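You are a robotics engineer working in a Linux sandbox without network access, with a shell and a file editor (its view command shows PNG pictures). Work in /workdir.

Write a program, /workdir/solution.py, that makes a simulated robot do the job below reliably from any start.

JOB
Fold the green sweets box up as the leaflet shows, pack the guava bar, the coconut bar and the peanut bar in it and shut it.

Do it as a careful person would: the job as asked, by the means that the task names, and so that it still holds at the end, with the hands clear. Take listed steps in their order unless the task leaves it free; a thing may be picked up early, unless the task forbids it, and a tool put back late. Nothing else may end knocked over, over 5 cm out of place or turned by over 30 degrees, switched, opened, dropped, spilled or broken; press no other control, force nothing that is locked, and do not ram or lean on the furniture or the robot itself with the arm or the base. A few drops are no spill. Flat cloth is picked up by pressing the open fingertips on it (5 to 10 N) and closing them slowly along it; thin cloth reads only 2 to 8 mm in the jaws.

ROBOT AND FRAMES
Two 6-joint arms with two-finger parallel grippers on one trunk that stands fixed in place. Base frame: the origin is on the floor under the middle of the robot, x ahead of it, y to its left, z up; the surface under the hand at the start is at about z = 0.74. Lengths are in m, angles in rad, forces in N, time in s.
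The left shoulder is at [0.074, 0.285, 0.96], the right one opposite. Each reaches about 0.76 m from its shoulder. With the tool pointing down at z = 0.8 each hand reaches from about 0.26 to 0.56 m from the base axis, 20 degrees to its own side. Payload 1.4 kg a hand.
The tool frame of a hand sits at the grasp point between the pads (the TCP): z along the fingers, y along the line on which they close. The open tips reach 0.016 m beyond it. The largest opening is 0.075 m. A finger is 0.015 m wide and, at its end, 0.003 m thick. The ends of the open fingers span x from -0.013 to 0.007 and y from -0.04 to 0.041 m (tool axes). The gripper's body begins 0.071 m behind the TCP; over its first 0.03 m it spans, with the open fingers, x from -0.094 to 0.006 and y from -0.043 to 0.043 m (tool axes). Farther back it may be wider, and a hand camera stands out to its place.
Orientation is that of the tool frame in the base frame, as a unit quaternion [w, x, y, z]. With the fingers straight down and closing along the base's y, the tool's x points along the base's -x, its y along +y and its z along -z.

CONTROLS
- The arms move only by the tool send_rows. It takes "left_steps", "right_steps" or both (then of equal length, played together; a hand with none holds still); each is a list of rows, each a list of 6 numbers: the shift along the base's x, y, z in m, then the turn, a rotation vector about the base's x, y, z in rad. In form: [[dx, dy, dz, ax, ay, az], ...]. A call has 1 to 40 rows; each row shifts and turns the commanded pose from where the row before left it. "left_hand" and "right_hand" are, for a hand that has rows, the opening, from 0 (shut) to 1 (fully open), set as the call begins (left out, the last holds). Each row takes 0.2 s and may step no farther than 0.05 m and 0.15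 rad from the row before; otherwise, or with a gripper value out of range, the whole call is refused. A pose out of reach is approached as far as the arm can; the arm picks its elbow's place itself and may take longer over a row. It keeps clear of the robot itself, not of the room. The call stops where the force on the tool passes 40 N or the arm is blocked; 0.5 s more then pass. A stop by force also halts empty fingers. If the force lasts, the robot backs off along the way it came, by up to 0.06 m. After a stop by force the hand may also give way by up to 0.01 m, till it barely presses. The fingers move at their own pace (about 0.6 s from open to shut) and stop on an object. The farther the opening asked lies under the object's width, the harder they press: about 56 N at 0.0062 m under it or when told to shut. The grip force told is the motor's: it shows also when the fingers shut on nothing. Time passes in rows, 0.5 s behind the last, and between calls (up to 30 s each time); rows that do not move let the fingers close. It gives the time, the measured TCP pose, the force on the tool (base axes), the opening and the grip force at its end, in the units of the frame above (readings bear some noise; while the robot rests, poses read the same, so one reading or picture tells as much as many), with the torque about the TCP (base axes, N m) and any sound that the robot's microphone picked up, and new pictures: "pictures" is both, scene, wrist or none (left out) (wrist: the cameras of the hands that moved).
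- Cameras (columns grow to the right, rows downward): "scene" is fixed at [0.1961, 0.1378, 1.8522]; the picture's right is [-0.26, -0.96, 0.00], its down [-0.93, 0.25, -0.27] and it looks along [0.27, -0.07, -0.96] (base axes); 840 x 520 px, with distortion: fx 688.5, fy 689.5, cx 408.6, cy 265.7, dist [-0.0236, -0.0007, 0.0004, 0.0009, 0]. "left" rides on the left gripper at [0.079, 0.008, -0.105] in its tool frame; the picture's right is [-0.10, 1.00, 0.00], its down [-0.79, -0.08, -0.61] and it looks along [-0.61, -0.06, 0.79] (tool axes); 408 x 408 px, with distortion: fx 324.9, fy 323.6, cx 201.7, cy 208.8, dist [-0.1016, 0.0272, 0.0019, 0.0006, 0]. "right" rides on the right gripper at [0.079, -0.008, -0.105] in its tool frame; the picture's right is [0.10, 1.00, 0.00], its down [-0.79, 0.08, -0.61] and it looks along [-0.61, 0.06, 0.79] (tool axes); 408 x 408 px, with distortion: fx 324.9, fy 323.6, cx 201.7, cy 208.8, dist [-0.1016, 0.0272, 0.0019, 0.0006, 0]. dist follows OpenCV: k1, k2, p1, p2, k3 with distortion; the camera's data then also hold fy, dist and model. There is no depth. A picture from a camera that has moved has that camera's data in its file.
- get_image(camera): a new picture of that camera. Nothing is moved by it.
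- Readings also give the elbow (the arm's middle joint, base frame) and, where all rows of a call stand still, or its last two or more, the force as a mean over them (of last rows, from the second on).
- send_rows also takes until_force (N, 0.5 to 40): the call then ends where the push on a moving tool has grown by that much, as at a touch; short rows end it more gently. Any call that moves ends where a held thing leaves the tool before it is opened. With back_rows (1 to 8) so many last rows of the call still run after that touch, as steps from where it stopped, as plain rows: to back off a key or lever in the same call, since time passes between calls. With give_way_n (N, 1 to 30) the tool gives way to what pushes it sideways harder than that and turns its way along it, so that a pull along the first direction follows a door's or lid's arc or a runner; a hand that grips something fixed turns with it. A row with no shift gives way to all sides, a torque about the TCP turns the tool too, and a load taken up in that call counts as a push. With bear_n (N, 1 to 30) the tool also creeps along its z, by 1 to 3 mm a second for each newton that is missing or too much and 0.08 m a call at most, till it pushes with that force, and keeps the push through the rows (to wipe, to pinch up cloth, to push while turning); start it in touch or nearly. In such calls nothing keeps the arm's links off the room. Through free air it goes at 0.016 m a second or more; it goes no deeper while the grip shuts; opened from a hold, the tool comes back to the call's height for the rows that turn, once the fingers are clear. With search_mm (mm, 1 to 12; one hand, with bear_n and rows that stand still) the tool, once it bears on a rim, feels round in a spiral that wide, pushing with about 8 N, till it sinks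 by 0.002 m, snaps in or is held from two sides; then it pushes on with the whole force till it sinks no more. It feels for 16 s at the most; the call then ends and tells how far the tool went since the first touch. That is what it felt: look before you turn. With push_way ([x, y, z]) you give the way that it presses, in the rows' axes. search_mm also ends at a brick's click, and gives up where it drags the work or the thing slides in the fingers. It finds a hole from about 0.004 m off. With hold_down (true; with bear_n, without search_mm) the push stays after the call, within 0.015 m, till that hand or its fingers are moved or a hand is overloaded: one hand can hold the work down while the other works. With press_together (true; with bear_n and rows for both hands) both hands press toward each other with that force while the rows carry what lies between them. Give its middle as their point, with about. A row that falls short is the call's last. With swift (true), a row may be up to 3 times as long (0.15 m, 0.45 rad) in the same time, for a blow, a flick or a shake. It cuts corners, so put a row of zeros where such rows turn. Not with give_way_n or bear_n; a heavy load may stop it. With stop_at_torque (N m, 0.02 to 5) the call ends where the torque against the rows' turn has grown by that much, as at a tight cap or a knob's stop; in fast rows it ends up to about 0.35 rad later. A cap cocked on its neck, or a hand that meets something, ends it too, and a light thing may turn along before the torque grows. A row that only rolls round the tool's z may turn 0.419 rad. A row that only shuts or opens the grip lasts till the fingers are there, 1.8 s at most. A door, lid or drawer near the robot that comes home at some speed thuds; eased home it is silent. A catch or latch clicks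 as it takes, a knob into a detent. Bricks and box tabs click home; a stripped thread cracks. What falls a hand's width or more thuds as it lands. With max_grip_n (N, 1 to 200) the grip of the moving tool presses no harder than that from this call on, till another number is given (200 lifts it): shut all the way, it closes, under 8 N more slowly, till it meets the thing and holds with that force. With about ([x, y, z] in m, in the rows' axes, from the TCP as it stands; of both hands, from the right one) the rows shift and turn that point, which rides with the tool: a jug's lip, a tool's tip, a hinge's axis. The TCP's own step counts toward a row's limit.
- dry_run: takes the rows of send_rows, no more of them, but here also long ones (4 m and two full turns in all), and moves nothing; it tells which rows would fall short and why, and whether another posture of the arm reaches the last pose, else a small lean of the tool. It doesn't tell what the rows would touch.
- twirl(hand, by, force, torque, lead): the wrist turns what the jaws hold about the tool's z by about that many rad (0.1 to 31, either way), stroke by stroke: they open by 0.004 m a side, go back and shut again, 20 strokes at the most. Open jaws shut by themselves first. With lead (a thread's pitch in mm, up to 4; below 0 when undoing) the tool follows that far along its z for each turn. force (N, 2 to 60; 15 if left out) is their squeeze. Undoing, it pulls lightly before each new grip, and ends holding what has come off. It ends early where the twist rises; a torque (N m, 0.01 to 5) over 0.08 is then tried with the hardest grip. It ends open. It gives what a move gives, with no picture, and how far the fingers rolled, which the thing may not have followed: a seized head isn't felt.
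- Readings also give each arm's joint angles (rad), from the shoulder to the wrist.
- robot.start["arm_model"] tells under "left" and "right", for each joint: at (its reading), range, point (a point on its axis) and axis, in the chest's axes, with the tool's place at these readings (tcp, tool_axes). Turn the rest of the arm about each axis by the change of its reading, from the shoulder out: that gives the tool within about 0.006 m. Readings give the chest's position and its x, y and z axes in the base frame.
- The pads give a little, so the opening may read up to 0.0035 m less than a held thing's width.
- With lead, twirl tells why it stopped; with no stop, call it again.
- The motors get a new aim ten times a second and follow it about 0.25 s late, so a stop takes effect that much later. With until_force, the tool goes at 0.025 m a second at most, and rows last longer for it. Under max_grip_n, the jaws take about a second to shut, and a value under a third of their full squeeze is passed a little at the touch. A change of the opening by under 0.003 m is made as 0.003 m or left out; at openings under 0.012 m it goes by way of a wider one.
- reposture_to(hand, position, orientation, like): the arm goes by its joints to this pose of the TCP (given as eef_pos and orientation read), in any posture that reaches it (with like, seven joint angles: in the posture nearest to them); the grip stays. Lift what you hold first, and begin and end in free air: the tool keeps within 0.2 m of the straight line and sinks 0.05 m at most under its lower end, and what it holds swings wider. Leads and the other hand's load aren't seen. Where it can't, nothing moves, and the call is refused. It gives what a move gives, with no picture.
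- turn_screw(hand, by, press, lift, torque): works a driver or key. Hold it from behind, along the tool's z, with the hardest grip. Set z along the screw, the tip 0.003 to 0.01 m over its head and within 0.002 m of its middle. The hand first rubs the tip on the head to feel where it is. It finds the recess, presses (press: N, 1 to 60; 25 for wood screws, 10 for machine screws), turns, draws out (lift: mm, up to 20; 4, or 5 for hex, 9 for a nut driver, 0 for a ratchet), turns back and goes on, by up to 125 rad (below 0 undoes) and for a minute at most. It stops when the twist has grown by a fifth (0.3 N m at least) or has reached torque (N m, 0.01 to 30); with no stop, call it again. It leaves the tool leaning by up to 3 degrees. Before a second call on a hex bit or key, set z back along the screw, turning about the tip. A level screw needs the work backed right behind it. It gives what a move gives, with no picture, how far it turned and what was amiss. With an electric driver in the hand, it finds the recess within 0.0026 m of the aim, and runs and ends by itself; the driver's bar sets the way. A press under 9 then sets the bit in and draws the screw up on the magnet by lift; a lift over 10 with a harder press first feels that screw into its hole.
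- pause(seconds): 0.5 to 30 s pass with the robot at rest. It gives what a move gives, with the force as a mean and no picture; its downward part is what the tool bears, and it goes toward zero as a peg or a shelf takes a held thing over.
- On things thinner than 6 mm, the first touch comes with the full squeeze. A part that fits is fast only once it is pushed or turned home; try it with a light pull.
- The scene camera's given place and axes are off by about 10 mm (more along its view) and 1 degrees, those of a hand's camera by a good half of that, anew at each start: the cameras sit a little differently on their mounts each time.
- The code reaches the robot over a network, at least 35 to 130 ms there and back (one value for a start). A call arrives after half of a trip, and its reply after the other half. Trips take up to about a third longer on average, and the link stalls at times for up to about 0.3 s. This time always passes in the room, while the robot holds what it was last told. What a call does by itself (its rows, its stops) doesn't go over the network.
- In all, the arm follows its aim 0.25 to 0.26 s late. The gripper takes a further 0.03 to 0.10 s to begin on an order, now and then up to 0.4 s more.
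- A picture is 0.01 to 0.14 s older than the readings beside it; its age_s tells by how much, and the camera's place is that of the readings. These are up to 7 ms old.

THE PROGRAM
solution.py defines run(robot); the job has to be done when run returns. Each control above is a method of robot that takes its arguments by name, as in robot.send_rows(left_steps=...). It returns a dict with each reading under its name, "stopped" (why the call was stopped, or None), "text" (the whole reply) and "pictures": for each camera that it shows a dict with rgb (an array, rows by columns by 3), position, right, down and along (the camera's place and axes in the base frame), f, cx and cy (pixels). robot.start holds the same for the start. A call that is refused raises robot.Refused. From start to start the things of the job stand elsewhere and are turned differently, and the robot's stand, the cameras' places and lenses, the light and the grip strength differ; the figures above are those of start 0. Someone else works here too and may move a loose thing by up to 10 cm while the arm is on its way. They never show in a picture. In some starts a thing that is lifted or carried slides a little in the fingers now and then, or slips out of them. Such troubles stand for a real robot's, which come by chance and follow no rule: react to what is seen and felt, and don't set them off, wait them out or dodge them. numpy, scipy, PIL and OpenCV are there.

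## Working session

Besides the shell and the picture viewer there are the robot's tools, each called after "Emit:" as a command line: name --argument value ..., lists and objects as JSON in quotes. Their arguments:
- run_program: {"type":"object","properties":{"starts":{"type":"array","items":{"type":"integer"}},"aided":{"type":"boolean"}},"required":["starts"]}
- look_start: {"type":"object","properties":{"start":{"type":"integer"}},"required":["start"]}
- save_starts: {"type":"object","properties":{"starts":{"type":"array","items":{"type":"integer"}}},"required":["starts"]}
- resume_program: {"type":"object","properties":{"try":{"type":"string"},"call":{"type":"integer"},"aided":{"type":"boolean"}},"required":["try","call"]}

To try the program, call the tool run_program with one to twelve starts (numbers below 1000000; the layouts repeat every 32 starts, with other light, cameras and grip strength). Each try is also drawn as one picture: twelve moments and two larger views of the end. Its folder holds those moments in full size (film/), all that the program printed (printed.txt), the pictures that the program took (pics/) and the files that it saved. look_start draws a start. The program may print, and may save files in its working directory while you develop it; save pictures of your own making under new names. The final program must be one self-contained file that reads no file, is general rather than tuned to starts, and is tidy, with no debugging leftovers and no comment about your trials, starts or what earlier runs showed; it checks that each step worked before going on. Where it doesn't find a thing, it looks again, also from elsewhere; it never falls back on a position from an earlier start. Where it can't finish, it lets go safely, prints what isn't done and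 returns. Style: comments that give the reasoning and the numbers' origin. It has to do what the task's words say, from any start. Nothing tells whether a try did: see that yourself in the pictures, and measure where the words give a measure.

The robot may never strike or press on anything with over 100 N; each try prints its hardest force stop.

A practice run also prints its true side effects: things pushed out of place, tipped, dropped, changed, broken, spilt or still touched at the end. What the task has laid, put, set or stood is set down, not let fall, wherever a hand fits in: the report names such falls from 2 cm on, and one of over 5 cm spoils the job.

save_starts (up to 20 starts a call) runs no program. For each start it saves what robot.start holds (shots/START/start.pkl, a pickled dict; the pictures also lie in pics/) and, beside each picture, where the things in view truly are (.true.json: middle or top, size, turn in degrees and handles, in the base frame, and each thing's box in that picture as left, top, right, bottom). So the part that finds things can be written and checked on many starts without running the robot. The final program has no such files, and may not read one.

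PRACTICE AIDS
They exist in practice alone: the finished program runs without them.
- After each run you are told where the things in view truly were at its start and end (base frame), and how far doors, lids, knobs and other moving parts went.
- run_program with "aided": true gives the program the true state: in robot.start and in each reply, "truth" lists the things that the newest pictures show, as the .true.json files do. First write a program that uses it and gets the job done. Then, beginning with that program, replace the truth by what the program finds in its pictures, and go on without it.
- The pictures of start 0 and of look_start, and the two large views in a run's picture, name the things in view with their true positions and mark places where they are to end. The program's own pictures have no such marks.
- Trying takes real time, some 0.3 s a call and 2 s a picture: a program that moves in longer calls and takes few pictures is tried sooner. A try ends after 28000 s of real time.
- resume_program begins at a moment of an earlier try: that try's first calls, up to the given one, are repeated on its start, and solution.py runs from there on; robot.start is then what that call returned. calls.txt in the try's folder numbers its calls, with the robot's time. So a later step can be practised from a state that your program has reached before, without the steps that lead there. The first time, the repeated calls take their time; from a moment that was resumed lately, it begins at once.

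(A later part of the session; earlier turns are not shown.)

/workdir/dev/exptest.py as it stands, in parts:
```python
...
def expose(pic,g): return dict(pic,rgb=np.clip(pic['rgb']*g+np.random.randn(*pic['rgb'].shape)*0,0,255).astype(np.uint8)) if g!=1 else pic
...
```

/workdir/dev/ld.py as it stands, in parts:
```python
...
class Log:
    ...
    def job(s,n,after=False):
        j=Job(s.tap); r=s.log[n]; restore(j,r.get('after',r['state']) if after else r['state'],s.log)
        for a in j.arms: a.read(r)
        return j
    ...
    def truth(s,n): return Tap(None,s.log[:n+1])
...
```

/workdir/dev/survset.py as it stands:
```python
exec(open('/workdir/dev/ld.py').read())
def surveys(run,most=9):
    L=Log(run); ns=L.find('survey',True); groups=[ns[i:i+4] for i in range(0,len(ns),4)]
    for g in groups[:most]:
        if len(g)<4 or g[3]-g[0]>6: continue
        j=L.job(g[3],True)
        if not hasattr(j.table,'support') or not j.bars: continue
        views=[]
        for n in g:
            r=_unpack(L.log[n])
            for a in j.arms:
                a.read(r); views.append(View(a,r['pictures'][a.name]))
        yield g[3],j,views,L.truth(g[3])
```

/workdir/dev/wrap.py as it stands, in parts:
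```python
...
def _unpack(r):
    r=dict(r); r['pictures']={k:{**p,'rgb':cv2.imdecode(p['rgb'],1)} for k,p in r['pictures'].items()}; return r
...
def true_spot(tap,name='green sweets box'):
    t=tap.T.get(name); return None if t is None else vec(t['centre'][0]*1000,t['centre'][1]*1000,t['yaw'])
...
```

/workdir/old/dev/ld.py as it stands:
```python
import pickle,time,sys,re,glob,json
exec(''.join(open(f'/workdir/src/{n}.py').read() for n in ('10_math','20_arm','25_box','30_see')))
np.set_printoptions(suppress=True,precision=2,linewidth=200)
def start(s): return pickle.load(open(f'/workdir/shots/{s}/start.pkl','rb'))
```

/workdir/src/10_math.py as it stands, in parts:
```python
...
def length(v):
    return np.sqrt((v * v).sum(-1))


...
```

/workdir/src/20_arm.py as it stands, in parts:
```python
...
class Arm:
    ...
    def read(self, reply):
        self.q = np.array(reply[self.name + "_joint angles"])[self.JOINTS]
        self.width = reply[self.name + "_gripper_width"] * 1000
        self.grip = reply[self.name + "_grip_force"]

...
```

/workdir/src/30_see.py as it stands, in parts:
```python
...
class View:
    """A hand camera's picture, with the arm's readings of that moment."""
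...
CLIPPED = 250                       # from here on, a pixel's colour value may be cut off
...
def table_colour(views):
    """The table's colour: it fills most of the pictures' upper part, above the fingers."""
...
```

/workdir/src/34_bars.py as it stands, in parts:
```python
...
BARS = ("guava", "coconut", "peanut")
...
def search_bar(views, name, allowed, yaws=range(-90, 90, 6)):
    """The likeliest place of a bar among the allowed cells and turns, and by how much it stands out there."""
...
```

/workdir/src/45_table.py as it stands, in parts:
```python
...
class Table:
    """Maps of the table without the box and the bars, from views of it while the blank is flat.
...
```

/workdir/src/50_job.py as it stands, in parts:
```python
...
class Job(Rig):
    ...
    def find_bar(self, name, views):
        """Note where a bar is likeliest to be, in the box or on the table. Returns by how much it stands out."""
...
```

View /workdir/v/m.png

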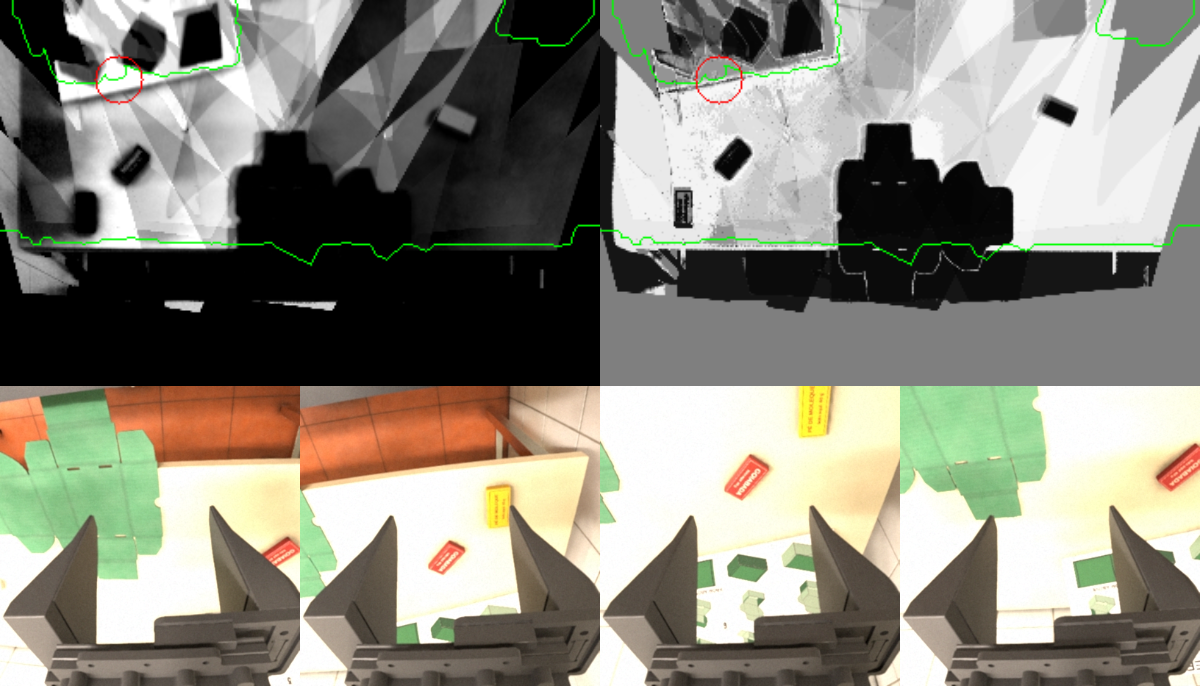

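```bash
cd /workdir && dev/e <<'E'
rep('''    def project(self, points, camera=None):
        """The pixels''','''    @property
    def too_bright(self):
        return self.arm.table_colour[1] > 0.9 * CLIPPED

    def project(self, points, camera=None):
        """The pixels''')
rep('''    if view.arm.table_colour[1] > 0.9 * CLIPPED:
''','''    if view.too_bright:
''')
rep('''        self.bars[name], contrast = search_bar(views, name, on_table)
        return contrast
''','''        # So may the leaflet's margin to a camera that is too bright, which is therefore asked last.
        for asked in ([view for view in views if name != "coconut" or not view.too_bright] or views, views):
            self.bars[name], contrast = search_bar(asked, name, on_table)
            if contrast > 1.5:
                break
        return contrast
''')
E
timeout 560 dev/x <<'E'
exec(open('dev/survset.py').read())
for run in ('080_start89','080_start22'):
    for n,j,views,T in surveys(run,5):
        if 'coconut' in j.bars:
            c=j.find_bar('coconut',views); print(run,n,round(float(c),1),(j.bars['coconut'].spot-true_spot(T,'coconut bar')) if 'coconut' in j.bars else 'packed',flush=True)
exec(open('dev/exptest.py').read())
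def onesided(run,arm,level):
    L=Log(run); n1=[n for n in range(1,30) if 'after' in L.log[n]][0]; j=L.job(n1,True)
    ns=[n for n in range(1,7) if L.log[n]['pictures']][:4]; vs=[]; old=[a.table_colour for a in j.arms]
    for n in ns:
        r=_unpack(L.log[n])
        for a,c in zip(j.arms,old):
            a.read(r); vs.append(View(a,expose(r['pictures'][a.name],level/c[1] if a.name in arm else 1)))
    for a in j.arms: a.table_colour=table_colour([v for v in vs if v.arm is a])
    j.table=Table(vs,j.box); T=L.truth(n1); d=j.box.spot-true_spot(T)
    print(run,arm,level,[(k[0],round(float(j.find_bar(k,vs)),1),int(length((j.bars[k].spot-true_spot(T,k+' bar')-d)[:2]))) for k in BARS],flush=True)
for run in ('080_start97','080_start111','080_start125','080_start121','080_start122','080_start107','080_start109'):
    for arm,level in (('right',250),('right',290),('left',290)): onesided(run,arm,level)
E
```

```text
080_start89 47 2.1 [ 20.  -3. 180.]
080_start89 140 2.1 [ 20.   5. 180.]
080_start89 341 2.1 [ 20.   5. 180.]
080_start89 359 2.1 [ 16.   5. 180.]
080_start22 56 1.5 [-103. -107.   89.]
080_start22 136 2.2 [ -7. -11. 179.]
080_start22 327 2.0 [ -3.  -7. 179.]
080_start97 right 250 [('g', 2.3, 2), ('c', 3.3, 10), ('p', 2.4, 6)]
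080_start97 right 290 [('g', 2.2, 2), ('c', 2.4, 10), ('p', 2.4, 6)]
080_start97 left 290 [('g', 2.2, 2), ('c', 2.2, 10), ('p', 2.4, 6)]
080_start111 right 250 [('g', 2.0, 6), ('c', 3.6, 3), ('p', 2.2, 13)]
080_start111 right 290 [('g', 2.0, 6), ('c', 3.9, 5), ('p', 2.3, 13)]
080_start111 left 290 [('g', 1.8, 6), ('c', 2.5, 1), ('p', 2.2, 13)]
080_start125 right 250 [('g', 1.7, 3), ('c', 3.0, 4), ('p', 2.5, 10)]
080_start125 right 290 [('g', 1.6, 3), ('c', 2.8, 212), ('p', 2.5, 10)]
080_start125 left 290 [('g', 1.4, 3), ('c', 2.1, 4), ('p', 2.5, 10)]
080_start121 right 250 [('g', 2.1, 6), ('c', 3.7, 2), ('p', 2.4, 3)]
080_start121 right 290 [('g', 2.1, 6), ('c', 3.6, 2), ('p', 2.4, 3)]
080_start121 left 290 [('g', 2.0, 6), ('c', 2.2, 2), ('p', 2.3, 3)]
080_start122 right 250 [('g', 2.0, 12), ('c', 3.6, 9), ('p', 2.4, 17)]
080_start122 right 290 [('g', 2.0, 12), ('c', 2.9, 9), ('p', 2.4, 17)]
080_start122 left 290 [('g', 1.8, 12), ('c', 2.2, 9), ('p', 2.4, 17)]
080_start107 right 250 [('g', 1.7, 10), ('c', 3.0, 2), ('p', 2.3, 6)]
080_start107 right 290 [('g', 1.7, 10), ('c', 2.7, 5), ('p', 2.3, 6)]
080_start107 left 290 [('g', 1.6, 10), ('c', 2.4, 2), ('p', 2.2, 6)]
080_start109 right 250 [('g', 2.0, 6), ('c', 4.3, 4), ('p', 2.5, 10)]
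080_start109 right 290 [('g', 2.0, 6), ('c', 3.9, 5), ('p', 2.5, 10)]
080_start109 left 290 [('g', 1.7, 6), ('c', 2.3, 5), ('p', 2.5, 10)]
```

```bash
cd /workdir && dev/e <<'E'
rep('''            if contrast > 1.5:
                break''','''            if contrast > 1.8:
                break''')
E
```

```text
(no output)
```

Emit:
run_program --starts '[89,130,131,132,133,134,135,137,138,140,142,144]' --aided true

```text
start 89: the program ran to its end; ended at 1443 s after 558 calls; force stops 0; side effects: peanut bar was let fall 5 cm into its place; picture: runs/081_start89/film.png
truly, at the start (base frame, m): green sweets box middle [0.466, -0.078, 0.741], turned 154.0 degrees; guava bar middle [0.493, 0.378, 0.748], turned -41.0 degrees; green sweets box inside top [0.464, -0.082, 0.743], turned 154.0 degrees; coconut bar middle [0.6, -0.365, 0.748], turned -114.0 degrees; peanut bar middle [0.471, 0.245, 0.748], turned 170.0 degrees; green sweets box right front ear middle [0.411, 0.046, 0.741], turned to -0.0 degrees (shut 90.0, open 0.0); green sweets box right inner wall middle [0.301, 0.003, 0.741], turned to -0.0 degrees (shut 90.0, open 0.0); green sweets box right wall top middle [0.332, -0.012, 0.741], turned to -0.0 degrees (shut 90.0, open 0.0); green sweets box right outer wall middle [0.363, -0.027, 0.741], turned to -0.0 degrees (shut 90.0, open 0.0); green sweets box tuck flap middle [0.352, -0.309, 0.741], turned to -0.0 degrees (shut 90.0, open 0.0); green sweets box front wall middle [0.505, 0.0, 0.741], turned to 0.0 degrees (shut 90.0, open 0.0); green sweets box left lid wing middle [0.474, -0.277, 0.741], turned to 0.0 degrees (shut 90.0, open 0.0); green sweets box right back ear middle [0.334, -0.109, 0.741], turned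 to 0.0 degrees (shut 90.0, open 0.0); green sweets box lid middle [0.389, -0.235, 0.741], turned to -0.0 degrees (shut 90.0, open 0.0); green sweets box right lid wing middle [0.303, -0.193, 0.741], turned to 0.0 degrees (shut 90.0, open 0.0); green sweets box left front ear middle [0.599, -0.047, 0.741], turned to -0.0 degrees (shut 90.0, open 0.0)
truly, at the end (base frame, m): green sweets box middle [0.399, -0.157, 0.741], turned -85.0 degrees; guava bar middle [0.405, -0.129, 0.751], turned 7.0 degrees; green sweets box inside top [0.403, -0.157, 0.743], turned -85.0 degrees; coconut bar middle [0.406, -0.185, 0.751], turned -177.0 degrees; peanut bar middle [0.419, -0.049, 0.748], turned -175.0 degrees; green sweets box right lid wing middle [0.466, -0.247, 0.86], turned to -0.3 degrees (shut 90.0, open 0.0); green sweets box right wall top middle [0.406, -0.237, 0.805], turned to 80.8 degrees (shut 90.0, open 0.0); green sweets box right outer wall middle [0.406, -0.241, 0.773], turned to 89.6 degrees (shut 90.0, open 0.0); green sweets box right inner wall middle [0.406, -0.234, 0.775], turned to 98.5 degrees (shut 90.0, open 0.0); green sweets box tuck flap middle [0.451, -0.153, 0.941], turned to 18.2 degrees (shut 90.0, open 0.0); green sweets box front wall middle [0.343, -0.162, 0.773], turned to 89.5 degrees (shut 90.0, open 0.0); green sweets box lid middle [0.458, -0.152, 0.859], turned to -1.0 degrees (shut 90.0, open 0.0); green sweets box back wall middle [0.456, -0.153, 0.773], turned to 89.4 degrees (shut 90.0, open 0.0); green sweets box left wall top middle [0.392, -0.077, 0.805], turned to 80.7 degrees (shut 90.0, open 0.0); green sweets box left inner wall middle [0.393, -0.081, 0.775], turned to 98.5 degrees (shut 90.0, open 0.0); green sweets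 box left lid wing middle [0.45, -0.058, 0.86], turned to -1.2 degrees (shut 90.0, open 0.0)
truly, parts that move: green sweets box right front ear turns from 90 (shut) to 0 (open) degrees: -0 at the start, -30.9 to 172 on the way, 89.5 at the end; green sweets box right inner wall turns from 90 (shut) to 0 (open) degrees: -0 at the start, -0 to 107.1 on the way, 98.5 at the end; green sweets box right wall top turns from 90 (shut) to 0 (open) degrees: -0 at the start, -0 to 99.2 on the way, 80.8 at the end; green sweets box right outer wall turns from 90 (shut) to 0 (open) degrees: -0 at the start, -0.9 to 90.5 on the way, 89.6 at the end; green sweets box tuck flap turns from 90 (shut) to 0 (open) degrees: -0 at the start, -0 to 45.2 on the way, 18.2 at the end; green sweets box front wall turns from 90 (shut) to 0 (open) degrees: 0 at the start, 0 to 149.2 on the way, 89.5 at the end; green sweets box left lid wing turns from 90 (shut) to 0 (open) degrees: 0 at the start, -1.5 to 0.2 on the way, -1.2 at the end; green sweets box right back ear turns from 90 (shut) to 0 (open) degrees: 0 at the start, -22.9 to 161.8 on the way, 89.5 at the end
troubles 10 | Stopped: it did not work to see the box. Not done: pack the bars; shut the box.

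start 130: the program ran to its end; ended at 1197 s after 522 calls; force stops 0; side effects: none; picture: runs/081_start130/film.png
truly, at the start (base frame, m): green sweets box middle [0.416, -0.102, 0.741], turned 175.0 degrees; guava bar middle [0.298, 0.108, 0.748], turned 88.0 degrees; green sweets box inside top [0.416, -0.106, 0.743], turned 175.0 degrees; coconut bar middle [0.376, -0.434, 0.748], turned -35.0 degrees; peanut bar middle [0.405, 0.198, 0.748], turned -57.0 degrees; green sweets box right front ear middle [0.32, -0.006, 0.741], turned to -0.0 degrees (shut 90.0, open 0.0); green sweets box right lid wing middle [0.306, -0.267, 0.741], turned to 0.0 degrees (shut 90.0, open 0.0); green sweets box right back ear middle [0.304, -0.179, 0.741], turned to 0.0 degrees (shut 90.0, open 0.0); green sweets box right inner wall middle [0.233, -0.085, 0.741], turned to 0.0 degrees (shut 90.0, open 0.0); green sweets box right wall top middle [0.267, -0.088, 0.741], turned to 0.0 degrees (shut 90.0, open 0.0); green sweets box lid middle [0.401, -0.276, 0.741], turned to -0.0 degrees (shut 90.0, open 0.0); green sweets box right outer wall middle [0.302, -0.091, 0.741], turned to -0.0 degrees (shut 90.0, open 0.0); green sweets box back wall middle [0.408, -0.19, 0.741], turned to -0.0 degrees (shut 90.0, open 0.0); green sweets box front wall middle [0.424, -0.015, 0.741], turned to 0.0 degrees (shut 90.0, open 0.0); green sweets box tuck flap middle [0.393, -0.358, 0.741], turned to -0.0 degrees (shut 90.0, open 0.0); green sweets box left lid wing middle [0.495, -0.285, 0.741], turned to 0.0 degrees (shut 90.0, open 0.0)
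truly, at the end (base frame, m): green sweets box left wall top middle [0.37, 0.028, 0.805], turned to 80.5 degrees (shut 90.0, open 0.0); green sweets box right wall top middle [0.367, -0.132, 0.805], turned to 80.7 degrees (shut 90.0, open 0.0); green sweets box left outer wall middle [0.37, 0.031, 0.773], turned to 89.6 degrees (shut 90.0, open 0.0); green sweets box right outer wall middle [0.367, -0.136, 0.773], turned to 89.6 degrees (shut 90.0, open 0.0); green sweets box left lid wing middle [0.37, 0.02, 0.779], turned to 89.1 degrees (shut 90.0, open 0.0); green sweets box right lid wing middle [0.368, -0.124, 0.779], turned to 89.7 degrees (shut 90.0, open 0.0); green sweets box left inner wall middle [0.37, 0.024, 0.775], turned to 98.7 degrees (shut 90.0, open 0.0); green sweets box right inner wall middle [0.367, -0.128, 0.775], turned to 98.5 degrees (shut 90.0, open 0.0); green sweets box lid middle [0.368, -0.052, 0.802], turned to 91.1 degrees (shut 90.0, open 0.0); green sweets box front wall middle [0.311, -0.051, 0.773], turned to 89.2 degrees (shut 90.0, open 0.0); green sweets box tuck flap middle [0.314, -0.051, 0.772], turned to 88.5 degrees (shut 90.0, open 0.0); green sweets box back wall middle [0.424, -0.053, 0.773], turned to 91.2 degrees (shut 90.0, open 0.0); leaflet middle [0.665, 0.276, 0.873], turned -106.0 degrees
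truly, parts that move: green sweets box right front ear turns from 90 (shut) to 0 (open) degrees: -0 at the start, -41 to 171.1 on the way, 89.5 at the end; green sweets box right lid wing turns from 90 (shut) to 0 (open) degrees: 0 at the start, 0 to 168.5 on the way, 89.7 at the end; green sweets box right back ear turns from 90 (shut) to 0 (open) degrees: 0 at the start, -23.4 to 161.1 on the way, 89.5 at the end; green sweets box right inner wall turns from 90 (shut) to 0 (open) degrees: 0 at the start, -0.1 to 110.3 on the way, 98.5 at the end; green sweets box right wall top turns from 90 (shut) to 0 (open) degrees: 0 at the start, -0.1 to 99.2 on the way, 80.7 at the end; green sweets box lid turns from 90 (shut) to 0 (open) degrees: -0 at the start, -17 to 91.2 on the way, 91.1 at the end; green sweets box right outer wall turns from 90 (shut) to 0 (open) degrees: -0 at the start, -0.1 to 90.4 on the way, 89.6 at the end; green sweets box back wall turns from 90 (shut) to 0 (open) degrees: -0 at the start, -0.1 to 146.5 on the way, 91.2 at the end
troubles 0 | The box is folded, packed and shut.

start 131: the program ran to its end; ended at 1187 s after 554 calls; force stops 0; side effects: none; picture: runs/081_start131/film.png
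truly, at the start (base frame, m): green sweets box middle [0.322, -0.055, 0.741], turned -79.0 degrees; guava bar middle [0.497, 0.176, 0.748], turned -38.0 degrees; green sweets box inside top [0.325, -0.055, 0.743], turned -79.0 degrees; coconut bar middle [0.351, -0.364, 0.748], turned -8.0 degrees; peanut bar middle [0.4, 0.282, 0.748], turned -146.0 degrees; green sweets box left inner wall middle [0.286, 0.125, 0.741], turned to 0.0 degrees (shut 90.0, open 0.0); green sweets box left wall top middle [0.292, 0.092, 0.741], turned to 0.0 degrees (shut 90.0, open 0.0); green sweets box left outer wall middle [0.299, 0.057, 0.741], turned to -0.0 degrees (shut 90.0, open 0.0); green sweets box left back ear middle [0.386, 0.065, 0.741], turned to 0.0 degrees (shut 90.0, open 0.0); green sweets box left front ear middle [0.216, 0.031, 0.741], turned to -0.0 degrees (shut 90.0, open 0.0); green sweets box left lid wing middle [0.474, 0.072, 0.741], turned to 0.0 degrees (shut 90.0, open 0.0); green sweets box right front ear middle [0.257, -0.175, 0.741], turned to -0.0 degrees (shut 90.0, open 0.0); green sweets box right outer wall middle [0.344, -0.168, 0.741], turned to -0.0 degrees (shut 90.0, open 0.0); green sweets box right wall top middle [0.351, -0.202, 0.741], turned to 0.0 degrees (shut 90.0, open 0.0); green sweets box back wall middle [0.408, -0.038, 0.741], turned to -0.0 degrees (shut 90.0, open 0.0); green sweets box right inner wall middle [0.358, -0.236, 0.741], turned to 0.0 degrees (shut 90.0, open 0.0)
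truly, at the end (base frame, m): green sweets box left wall top middle [0.399, 0.039, 0.805], turned to 80.1 degrees (shut 90.0, open 0.0); green sweets box right wall top middle [0.397, -0.122, 0.805], turned to 80.9 degrees (shut 90.0, open 0.0); green sweets box left outer wall middle [0.399, 0.042, 0.773], turned to 89.6 degrees (shut 90.0, open 0.0); green sweets box right outer wall middle [0.397, -0.125, 0.773], turned to 89.6 degrees (shut 90.0, open 0.0); green sweets box left lid wing middle [0.4, 0.031, 0.779], turned to 89.1 degrees (shut 90.0, open 0.0); green sweets box left inner wall middle [0.399, 0.035, 0.775], turned to 99.1 degrees (shut 90.0, open 0.0); green sweets box right lid wing middle [0.398, -0.114, 0.779], turned to 89.1 degrees (shut 90.0, open 0.0); green sweets box right inner wall middle [0.397, -0.118, 0.775], turned to 98.4 degrees (shut 90.0, open 0.0); green sweets box lid middle [0.398, -0.042, 0.802], turned to 91.3 degrees (shut 90.0, open 0.0); green sweets box front wall middle [0.341, -0.041, 0.773], turned to 89.3 degrees (shut 90.0, open 0.0); green sweets box tuck flap middle [0.344, -0.041, 0.772], turned to 88.3 degrees (shut 90.0, open 0.0); green sweets box back wall middle [0.454, -0.042, 0.773], turned to 91.1 degrees (shut 90.0, open 0.0)
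truly, parts that move: green sweets box left inner wall turns from 90 (shut) to 0 (open) degrees: 0 at the start, 0 to 112.1 on the way, 99.1 at the end; green sweets box left wall top turns from 90 (shut) to 0 (open) degrees: 0 at the start, 0 to 99.4 on the way, 80.1 at the end; green sweets box left outer wall turns from 90 (shut) to 0 (open) degrees: -0 at the start, -0.1 to 90.4 on the way, 89.6 at the end; green sweets box left back ear turns from 90 (shut) to 0 (open) degrees: 0 at the start, -19.9 to 164 on the way, 89.5 at the end; green sweets box left front ear turns from 90 (shut) to 0 (open) degrees: -0 at the start, -31.3 to 170.1 on the way, 89.5 at the end; green sweets box left lid wing turns from 90 (shut) to 0 (open) degrees: 0 at the start, 0 to 164.5 on the way, 89.1 at the end; green sweets box right front ear turns from 90 (shut) to 0 (open) degrees: -0 at the start, -31.3 to 172 on the way, 89.5 at the end; green sweets box right outer wall turns from 90 (shut) to 0 (open) degrees: -0 at the start, -0.4 to 90.4 on the way, 89.6 at the end
troubles 0 | The box is folded, packed and shut.

start 132: the program ran to its end; ended at 1141 s after 517 calls; force stops 0; side effects: none; picture: runs/081_start132/film.png
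truly, at the start (base frame, m): green sweets box middle [0.328, -0.016, 0.741], turned -141.0 degrees; guava bar middle [0.331, 0.271, 0.748], turned 27.0 degrees; green sweets box inside top [0.331, -0.019, 0.743], turned -141.0 degrees; coconut bar middle [0.363, -0.376, 0.748], turned 83.0 degrees; peanut bar middle [0.575, 0.134, 0.748], turned 167.0 degrees; green sweets box right back ear middle [0.301, -0.149, 0.741], turned to 0.0 degrees (shut 90.0, open 0.0); green sweets box back wall middle [0.384, -0.085, 0.741], turned to -0.0 degrees (shut 90.0, open 0.0); green sweets box right outer wall middle [0.239, -0.088, 0.741], turned to -0.0 degrees (shut 90.0, open 0.0); green sweets box right wall top middle [0.211, -0.11, 0.741], turned to -0.0 degrees (shut 90.0, open 0.0); green sweets box right lid wing middle [0.363, -0.212, 0.741], turned to 0.0 degrees (shut 90.0, open 0.0); green sweets box lid middle [0.437, -0.152, 0.741], turned to -0.0 degrees (shut 90.0, open 0.0); green sweets box right inner wall middle [0.185, -0.131, 0.741], turned to -0.0 degrees (shut 90.0, open 0.0); green sweets box right front ear middle [0.192, -0.014, 0.741], turned to -0.0 degrees (shut 90.0, open 0.0); green sweets box front wall middle [0.274, 0.052, 0.741], turned to 0.0 degrees (shut 90.0, open 0.0); green sweets box left back ear middle [0.465, -0.018, 0.741], turned to 0.0 degrees (shut 90.0, open 0.0); green sweets box left front ear middle [0.356, 0.117, 0.741], turned to -0.0 degrees (shut 90.0, open 0.0)
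truly, at the end (base frame, m): green sweets box middle [0.407, -0.015, 0.741], turned -91.0 degrees; green sweets box right wall top middle [0.406, -0.096, 0.805], turned to 80.8 degrees (shut 90.0, open 0.0); green sweets box left wall top middle [0.408, 0.065, 0.805], turned to 80.7 degrees (shut 90.0, open 0.0); green sweets box right outer wall middle [0.406, -0.099, 0.773], turned to 89.6 degrees (shut 90.0, open 0.0); green sweets box left outer wall middle [0.408, 0.068, 0.773], turned to 89.6 degrees (shut 90.0, open 0.0); green sweets box left lid wing middle [0.409, 0.057, 0.779], turned to 89.1 degrees (shut 90.0, open 0.0); green sweets box right lid wing middle [0.407, -0.088, 0.779], turned to 89.1 degrees (shut 90.0, open 0.0); green sweets box right inner wall middle [0.406, -0.092, 0.775], turned to 98.4 degrees (shut 90.0, open 0.0); green sweets box left inner wall middle [0.408, 0.061, 0.775], turned to 98.5 degrees (shut 90.0, open 0.0); green sweets box lid middle [0.407, -0.015, 0.802], turned to 91.2 degrees (shut 90.0, open 0.0); green sweets box front wall middle [0.35, -0.014, 0.773], turned to 89.3 degrees (shut 90.0, open 0.0); green sweets box tuck flap middle [0.353, -0.015, 0.772], turned to 88.4 degrees (shut 90.0, open 0.0); green sweets box back wall middle [0.463, -0.016, 0.773], turned to 91.1 degrees (shut 90.0, open 0.0)
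truly, parts that move: green sweets box right back ear turns from 90 (shut) to 0 (open) degrees: 0 at the start, -18.1 to 161 on the way, 89.5 at the end; green sweets box back wall turns from 90 (shut) to 0 (open) degrees: -0 at the start, -0.1 to 144.5 on the way, 91.1 at the end; green sweets box right outer wall turns from 90 (shut) to 0 (open) degrees: -0 at the start, -0.2 to 90.4 on the way, 89.6 at the end; green sweets box right wall top turns from 90 (shut) to 0 (open) degrees: -0 at the start, -0.1 to 99 on the way, 80.8 at the end; green sweets box right lid wing turns from 90 (shut) to 0 (open) degrees: 0 at the start, -1.5 to 166.6 on the way, 89.1 at the end; green sweets box lid turns from 90 (shut) to 0 (open) degrees: -0 at the start, -12.6 to 91.3 on the way, 91.2 at the end; green sweets box right inner wall turns from 90 (shut) to 0 (open) degrees: -0 at the start, -0.1 to 110.5 on the way, 98.4 at the end; green sweets box right front ear turns from 90 (shut) to 0 (open) degrees: -0 at the start, -38.7 to 172 on the way, 89.5 at the end
troubles 0 | The box is folded, packed and shut.

start 133: the program ran to its end; ended at 1087 s after 486 calls; force stops 0; side effects: none; picture: runs/081_start133/film.png
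truly, at the start (base frame, m): green sweets box middle [0.46, -0.021, 0.741], turned -104.0 degrees; guava bar middle [0.353, 0.367, 0.748], turned 133.0 degrees; green sweets box inside top [0.464, -0.022, 0.743], turned -104.0 degrees; coconut bar middle [0.392, -0.351, 0.748], turned 106.0 degrees; peanut bar middle [0.587, 0.345, 0.748], turned -29.0 degrees; green sweets box left front ear middle [0.401, 0.102, 0.741], turned to -0.0 degrees (shut 90.0, open 0.0); green sweets box right front ear middle [0.35, -0.102, 0.741], turned to -0.0 degrees (shut 90.0, open 0.0); green sweets box left wall top middle [0.496, 0.125, 0.741], turned to 0.0 degrees (shut 90.0, open 0.0); green sweets box left inner wall middle [0.505, 0.158, 0.741], turned to 0.0 degrees (shut 90.0, open 0.0); green sweets box left outer wall middle [0.488, 0.091, 0.741], turned to -0.0 degrees (shut 90.0, open 0.0); green sweets box right outer wall middle [0.432, -0.132, 0.741], turned to -0.0 degrees (shut 90.0, open 0.0); green sweets box front wall middle [0.375, 0.001, 0.741], turned to 0.0 degrees (shut 90.0, open 0.0); green sweets box right wall top middle [0.424, -0.166, 0.741], turned to 0.0 degrees (shut 90.0, open 0.0); green sweets box right inner wall middle [0.415, -0.199, 0.741], turned to 0.0 degrees (shut 90.0, open 0.0); green sweets box right back ear middle [0.519, -0.144, 0.741], turned to 0.0 degrees (shut 90.0, open 0.0); green sweets box left back ear middle [0.57, 0.06, 0.741], turned to 0.0 degrees (shut 90.0, open 0.0)
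truly, at the end (base frame, m): green sweets box left wall top middle [0.406, 0.065, 0.805], turned to 80.9 degrees (shut 90.0, open 0.0); green sweets box right wall top middle [0.403, -0.095, 0.805], turned to 81.2 degrees (shut 90.0, open 0.0); green sweets box left outer wall middle [0.406, 0.068, 0.773], turned to 89.6 degrees (shut 90.0, open 0.0); green sweets box left lid wing middle [0.407, 0.057, 0.779], turned to 89.1 degrees (shut 90.0, open 0.0); green sweets box left inner wall middle [0.406, 0.061, 0.775], turned to 98.4 degrees (shut 90.0, open 0.0); green sweets box right outer wall middle [0.403, -0.099, 0.773], turned to 89.6 degrees (shut 90.0, open 0.0); green sweets box right lid wing middle [0.404, -0.088, 0.779], turned to 89.1 degrees (shut 90.0, open 0.0); green sweets box right inner wall middle [0.403, -0.092, 0.775], turned to 98.0 degrees (shut 90.0, open 0.0); green sweets box lid middle [0.405, -0.015, 0.802], turned to 91.2 degrees (shut 90.0, open 0.0); green sweets box front wall middle [0.348, -0.014, 0.773], turned to 89.2 degrees (shut 90.0, open 0.0); green sweets box tuck flap middle [0.351, -0.014, 0.772], turned to 88.4 degrees (shut 90.0, open 0.0); green sweets box back wall middle [0.46, -0.016, 0.773], turned to 91.2 degrees (shut 90.0, open 0.0)
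truly, parts that move: green sweets box left front ear turns from 90 (shut) to 0 (open) degrees: -0 at the start, -42.6 to 172 on the way, 89.5 at the end; green sweets box right front ear turns from 90 (shut) to 0 (open) degrees: -0 at the start, -42.6 to 172 on the way, 89.5 at the end; green sweets box left wall top turns from 90 (shut) to 0 (open) degrees: 0 at the start, 0 to 99 on the way, 80.9 at the end; green sweets box left inner wall turns from 90 (shut) to 0 (open) degrees: 0 at the start, 0 to 111.6 on the way, 98.4 at the end; green sweets box left outer wall turns from 90 (shut) to 0 (open) degrees: -0 at the start, -0.1 to 90.4 on the way, 89.6 at the end; green sweets box right outer wall turns from 90 (shut) to 0 (open) degrees: -0 at the start, -0.1 to 90.4 on the way, 89.6 at the end; green sweets box front wall turns from 90 (shut) to 0 (open) degrees: 0 at the start, 0 to 152.1 on the way, 89.2 at the end; green sweets box right wall top turns from 90 (shut) to 0 (open) degrees: 0 at the start, 0 to 99.1 on the way, 81.2 at the end
troubles 0 | The box is folded, packed and shut.

start 134: the program ran to its end; ended at 1104 s after 480 calls; force stops 0; side effects: none; picture: runs/081_start134/film.png
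truly, at the start (base frame, m): green sweets box middle [0.502, 0.04, 0.741], turned 132.0 degrees; guava bar middle [0.508, 0.461, 0.748], turned 69.0 degrees; green sweets box inside top [0.499, 0.037, 0.743], turned 132.0 degrees; coconut bar middle [0.392, -0.285, 0.748], turned -115.0 degrees; peanut bar middle [0.405, 0.334, 0.748], turned 137.0 degrees; green sweets box right lid wing middle [0.309, -0.007, 0.741], turned to 0.0 degrees (shut 90.0, open 0.0); green sweets box tuck flap middle [0.312, -0.133, 0.741], turned to -0.0 degrees (shut 90.0, open 0.0); green sweets box lid middle [0.373, -0.077, 0.741], turned to -0.0 degrees (shut 90.0, open 0.0); green sweets box right back ear middle [0.367, 0.059, 0.741], turned to 0.0 degrees (shut 90.0, open 0.0); green sweets box back wall middle [0.437, -0.019, 0.741], turned to -0.0 degrees (shut 90.0, open 0.0); green sweets box right inner wall middle [0.378, 0.176, 0.741], turned to 0.0 degrees (shut 90.0, open 0.0); green sweets box left lid wing middle [0.437, -0.148, 0.741], turned to 0.0 degrees (shut 90.0, open 0.0); green sweets box right wall top middle [0.401, 0.151, 0.741], turned to 0.0 degrees (shut 90.0, open 0.0); green sweets box right outer wall middle [0.425, 0.125, 0.741], turned to -0.0 degrees (shut 90.0, open 0.0); green sweets box left back ear middle [0.508, -0.096, 0.741], turned to 0.0 degrees (shut 90.0, open 0.0); green sweets box right front ear middle [0.495, 0.176, 0.741], turned to -0.0 degrees (shut 90.0, open 0.0)
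truly, at the end (base frame, m): green sweets box left wall top middle [0.419, 0.069, 0.805], turned to 80.4 degrees (shut 90.0, open 0.0); green sweets box right wall top middle [0.424, -0.091, 0.805], turned to 80.7 degrees (shut 90.0, open 0.0); green sweets box left outer wall middle [0.419, 0.072, 0.773], turned to 89.6 degrees (shut 90.0, open 0.0); green sweets box left lid wing middle [0.421, 0.061, 0.779], turned to 89.1 degrees (shut 90.0, open 0.0); green sweets box left inner wall middle [0.419, 0.065, 0.775], turned to 98.8 degrees (shut 90.0, open 0.0); green sweets box right outer wall middle [0.424, -0.095, 0.773], turned to 89.6 degrees (shut 90.0, open 0.0); green sweets box right lid wing middle [0.425, -0.084, 0.779], turned to 89.1 degrees (shut 90.0, open 0.0); green sweets box right inner wall middle [0.424, -0.088, 0.775], turned to 98.6 degrees (shut 90.0, open 0.0); green sweets box lid middle [0.422, -0.011, 0.802], turned to 91.3 degrees (shut 90.0, open 0.0); green sweets box front wall middle [0.365, -0.013, 0.773], turned to 89.3 degrees (shut 90.0, open 0.0); green sweets box tuck flap middle [0.368, -0.013, 0.772], turned to 88.3 degrees (shut 90.0, open 0.0); green sweets box back wall middle [0.478, -0.01, 0.773], turned to 91.1 degrees (shut 90.0, open 0.0)
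truly, parts that move: green sweets box right lid wing turns from 90 (shut) to 0 (open) degrees: 0 at the start, -1.4 to 167.1 on the way, 89.1 at the end; green sweets box tuck flap turns from 90 (shut) to 0 (open) degrees: -0 at the start, -0 to 135.2 on the way, 88.3 at the end; green sweets box lid turns from 90 (shut) to 0 (open) degrees: -0 at the start, -12.2 to 91.3 on the way, 91.3 at the end; green sweets box right back ear turns from 90 (shut) to 0 (open) degrees: 0 at the start, -18.5 to 162.7 on the way, 89.5 at the end; green sweets box back wall turns from 90 (shut) to 0 (open) degrees: -0 at the start, -0 to 144.7 on the way, 91.1 at the end; green sweets box right inner wall turns from 90 (shut) to 0 (open) degrees: 0 at the start, 0 to 112.5 on the way, 98.6 at the end; green sweets box left lid wing turns from 90 (shut) to 0 (open) degrees: 0 at the start, 0 to 166.1 on the way, 89.1 at the end; green sweets box right wall top turns from 90 (shut) to 0 (open) degrees: 0 at the start, 0 to 98.9 on the way, 80.7 at the end
troubles 0 | The box is folded, packed and shut.

start 135: the program ran to its end; ended at 1134 s after 519 calls; force stops 0; side effects: none; picture: runs/081_start135/film.png
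truly, at the start (base frame, m): green sweets box middle [0.462, -0.012, 0.741], turned -175.0 degrees; guava bar middle [0.472, 0.413, 0.748], turned 133.0 degrees; green sweets box inside top [0.463, -0.016, 0.743], turned -175.0 degrees; coconut bar middle [0.419, -0.348, 0.748], turned -59.0 degrees; peanut bar middle [0.445, 0.235, 0.748], turned 89.0 degrees; green sweets box right back ear middle [0.366, -0.108, 0.741], turned to 0.0 degrees (shut 90.0, open 0.0); green sweets box right wall top middle [0.313, -0.025, 0.741], turned to -0.0 degrees (shut 90.0, open 0.0); green sweets box right inner wall middle [0.279, -0.028, 0.741], turned to -0.0 degrees (shut 90.0, open 0.0); green sweets box right outer wall middle [0.348, -0.022, 0.741], turned to -0.0 degrees (shut 90.0, open 0.0); green sweets box right lid wing middle [0.383, -0.194, 0.741], turned to 0.0 degrees (shut 90.0, open 0.0); green sweets box back wall middle [0.47, -0.1, 0.741], turned to -0.0 degrees (shut 90.0, open 0.0); green sweets box right front ear middle [0.35, 0.065, 0.741], turned to -0.0 degrees (shut 90.0, open 0.0); green sweets box lid middle [0.478, -0.186, 0.741], turned to -0.0 degrees (shut 90.0, open 0.0); green sweets box front wall middle [0.454, 0.076, 0.741], turned to 0.0 degrees (shut 90.0, open 0.0); green sweets box tuck flap middle [0.485, -0.268, 0.741], turned to -0.0 degrees (shut 90.0, open 0.0); green sweets box left back ear middle [0.575, -0.089, 0.741], turned to 0.0 degrees (shut 90.0, open 0.0)
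truly, at the end (base frame, m): green sweets box right wall top middle [0.398, -0.102, 0.805], turned to 81.1 degrees (shut 90.0, open 0.0); green sweets box left wall top middle [0.408, 0.058, 0.805], turned to 80.7 degrees (shut 90.0, open 0.0); green sweets box right outer wall middle [0.398, -0.106, 0.773], turned to 89.6 degrees (shut 90.0, open 0.0); green sweets box right lid wing middle [0.399, -0.095, 0.78], turned to 89.0 degrees (shut 90.0, open 0.0); green sweets box right inner wall middle [0.398, -0.099, 0.775], turned to 98.1 degrees (shut 90.0, open 0.0); green sweets box left outer wall middle [0.409, 0.061, 0.773], turned to 89.6 degrees (shut 90.0, open 0.0); green sweets box left lid wing middle [0.409, 0.049, 0.78], turned to 90.4 degrees (shut 90.0, open 0.0); green sweets box left inner wall middle [0.408, 0.054, 0.775], turned to 98.6 degrees (shut 90.0, open 0.0); green sweets box lid middle [0.404, -0.022, 0.803], turned to 90.5 degrees (shut 90.0, open 0.0); green sweets box tuck flap middle [0.349, -0.019, 0.774], turned to 89.2 degrees (shut 90.0, open 0.0); green sweets box front wall middle [0.346, -0.019, 0.773], turned to 89.3 degrees (shut 90.0, open 0.0); green sweets box back wall middle [0.459, -0.026, 0.773], turned to 91.1 degrees (shut 90.0, open 0.0)
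truly, parts that move: green sweets box right back ear turns from 90 (shut) to 0 (open) degrees: 0 at the start, -19.7 to 159.7 on the way, 89.5 at the end; green sweets box right wall top turns from 90 (shut) to 0 (open) degrees: -0 at the start, -0.1 to 99.1 on the way, 81.1 at the end; green sweets box right inner wall turns from 90 (shut) to 0 (open) degrees: -0 at the start, -0 to 111.4 on the way, 98.1 at the end; green sweets box right outer wall turns from 90 (shut) to 0 (open) degrees: -0 at the start, -0.1 to 90.4 on the way, 89.6 at the end; green sweets box right lid wing turns from 90 (shut) to 0 (open) degrees: 0 at the start, -1.5 to 165.5 on the way, 89 at the end; green sweets box back wall turns from 90 (shut) to 0 (open) degrees: -0 at the start, -0.1 to 145.2 on the way, 91.1 at the end; green sweets box right front ear turns from 90 (shut) to 0 (open) degrees: -0 at the start, -38 to 172 on the way, 89.5 at the end; green sweets box lid turns from 90 (shut) to 0 (open) degrees: -0 at the start, -13.9 to 91.4 on the way, 90.5 at the end
troubles 0 | The box is folded, packed and shut.

start 137: the program ran to its end; ended at 1260 s after 555 calls; force stops 0; side effects: none; picture: runs/081_start137/film.png
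truly, at the start (base frame, m): green sweets box middle [0.437, -0.033, 0.741], turned 146.0 degrees; guava bar middle [0.425, 0.246, 0.748], turned -108.0 degrees; green sweets box inside top [0.435, -0.036, 0.743], turned 146.0 degrees; coconut bar middle [0.46, -0.382, 0.748], turned -145.0 degrees; peanut bar middle [0.55, 0.235, 0.748], turned 171.0 degrees; green sweets box right lid wing middle [0.261, -0.125, 0.741], turned to 0.0 degrees (shut 90.0, open 0.0); green sweets box right back ear middle [0.302, -0.047, 0.741], turned to -0.0 degrees (shut 90.0, open 0.0); green sweets box lid middle [0.34, -0.178, 0.741], turned to -0.0 degrees (shut 90.0, open 0.0); green sweets box back wall middle [0.388, -0.106, 0.741], turned to -0.0 degrees (shut 90.0, open 0.0); green sweets box tuck flap middle [0.294, -0.247, 0.741], turned to -0.0 degrees (shut 90.0, open 0.0); green sweets box right outer wall middle [0.342, 0.031, 0.741], turned to -0.0 degrees (shut 90.0, open 0.0); green sweets box left lid wing middle [0.419, -0.231, 0.741], turned to 0.0 degrees (shut 90.0, open 0.0); green sweets box right wall top middle [0.313, 0.05, 0.741], turned to -0.0 degrees (shut 90.0, open 0.0); green sweets box left back ear middle [0.476, -0.163, 0.741], turned to 0.0 degrees (shut 90.0, open 0.0); green sweets box right inner wall middle [0.284, 0.07, 0.741], turned to -0.0 degrees (shut 90.0, open 0.0); green sweets box right front ear middle [0.398, 0.097, 0.741], turned to -0.0 degrees (shut 90.0, open 0.0)
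truly, at the end (base frame, m): green sweets box left wall top middle [0.413, 0.048, 0.805], turned to 80.9 degrees (shut 90.0, open 0.0); green sweets box right wall top middle [0.403, -0.112, 0.805], turned to 81.2 degrees (shut 90.0, open 0.0); green sweets box left outer wall middle [0.413, 0.051, 0.773], turned to 89.6 degrees (shut 90.0, open 0.0); green sweets box left lid wing middle [0.413, 0.04, 0.779], turned to 89.5 degrees (shut 90.0, open 0.0); green sweets box right outer wall middle [0.403, -0.116, 0.773], turned to 89.6 degrees (shut 90.0, open 0.0); green sweets box left inner wall middle [0.412, 0.044, 0.775], turned to 98.4 degrees (shut 90.0, open 0.0); green sweets box right lid wing middle [0.405, -0.105, 0.779], turned to 89.1 degrees (shut 90.0, open 0.0); green sweets box right inner wall middle [0.403, -0.109, 0.775], turned to 98.0 degrees (shut 90.0, open 0.0); green sweets box lid middle [0.408, -0.032, 0.802], turned to 91.3 degrees (shut 90.0, open 0.0); green sweets box front wall middle [0.351, -0.029, 0.773], turned to 89.3 degrees (shut 90.0, open 0.0); green sweets box tuck flap middle [0.354, -0.029, 0.772], turned to 88.3 degrees (shut 90.0, open 0.0); green sweets box back wall middle [0.464, -0.036, 0.773], turned to 91.1 degrees (shut 90.0, open 0.0)
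truly, parts that move: green sweets box right lid wing turns from 90 (shut) to 0 (open) degrees: 0 at the start, -1.4 to 167.1 on the way, 89.1 at the end; green sweets box right back ear turns from 90 (shut) to 0 (open) degrees: -0 at the start, -16.2 to 155.9 on the way, 89.5 at the end; green sweets box lid turns from 90 (shut) to 0 (open) degrees: -0 at the start, -9.4 to 91.3 on the way, 91.3 at the end; green sweets box back wall turns from 90 (shut) to 0 (open) degrees: -0 at the start, -0.1 to 143.7 on the way, 91.1 at the end; green sweets box tuck flap turns from 90 (shut) to 0 (open) degrees: -0 at the start, -0 to 138 on the way, 88.3 at the end; green sweets box right outer wall turns from 90 (shut) to 0 (open) degrees: -0 at the start, -0.2 to 90.4 on the way, 89.6 at the end; green sweets box left lid wing turns from 90 (shut) to 0 (open) degrees: 0 at the start, 0 to 168.3 on the way, 89.5 at the end; green sweets box right wall top turns from 90 (shut) to 0 (open) degrees: -0 at the start, -0.1 to 99.1 on the way, 81.2 at the end
troubles 2 | The box is folded, packed and shut.

start 138: the program ran to its end; ended at 1242 s after 567 calls; force stops 0; side effects: none; picture: runs/081_start138/film.png
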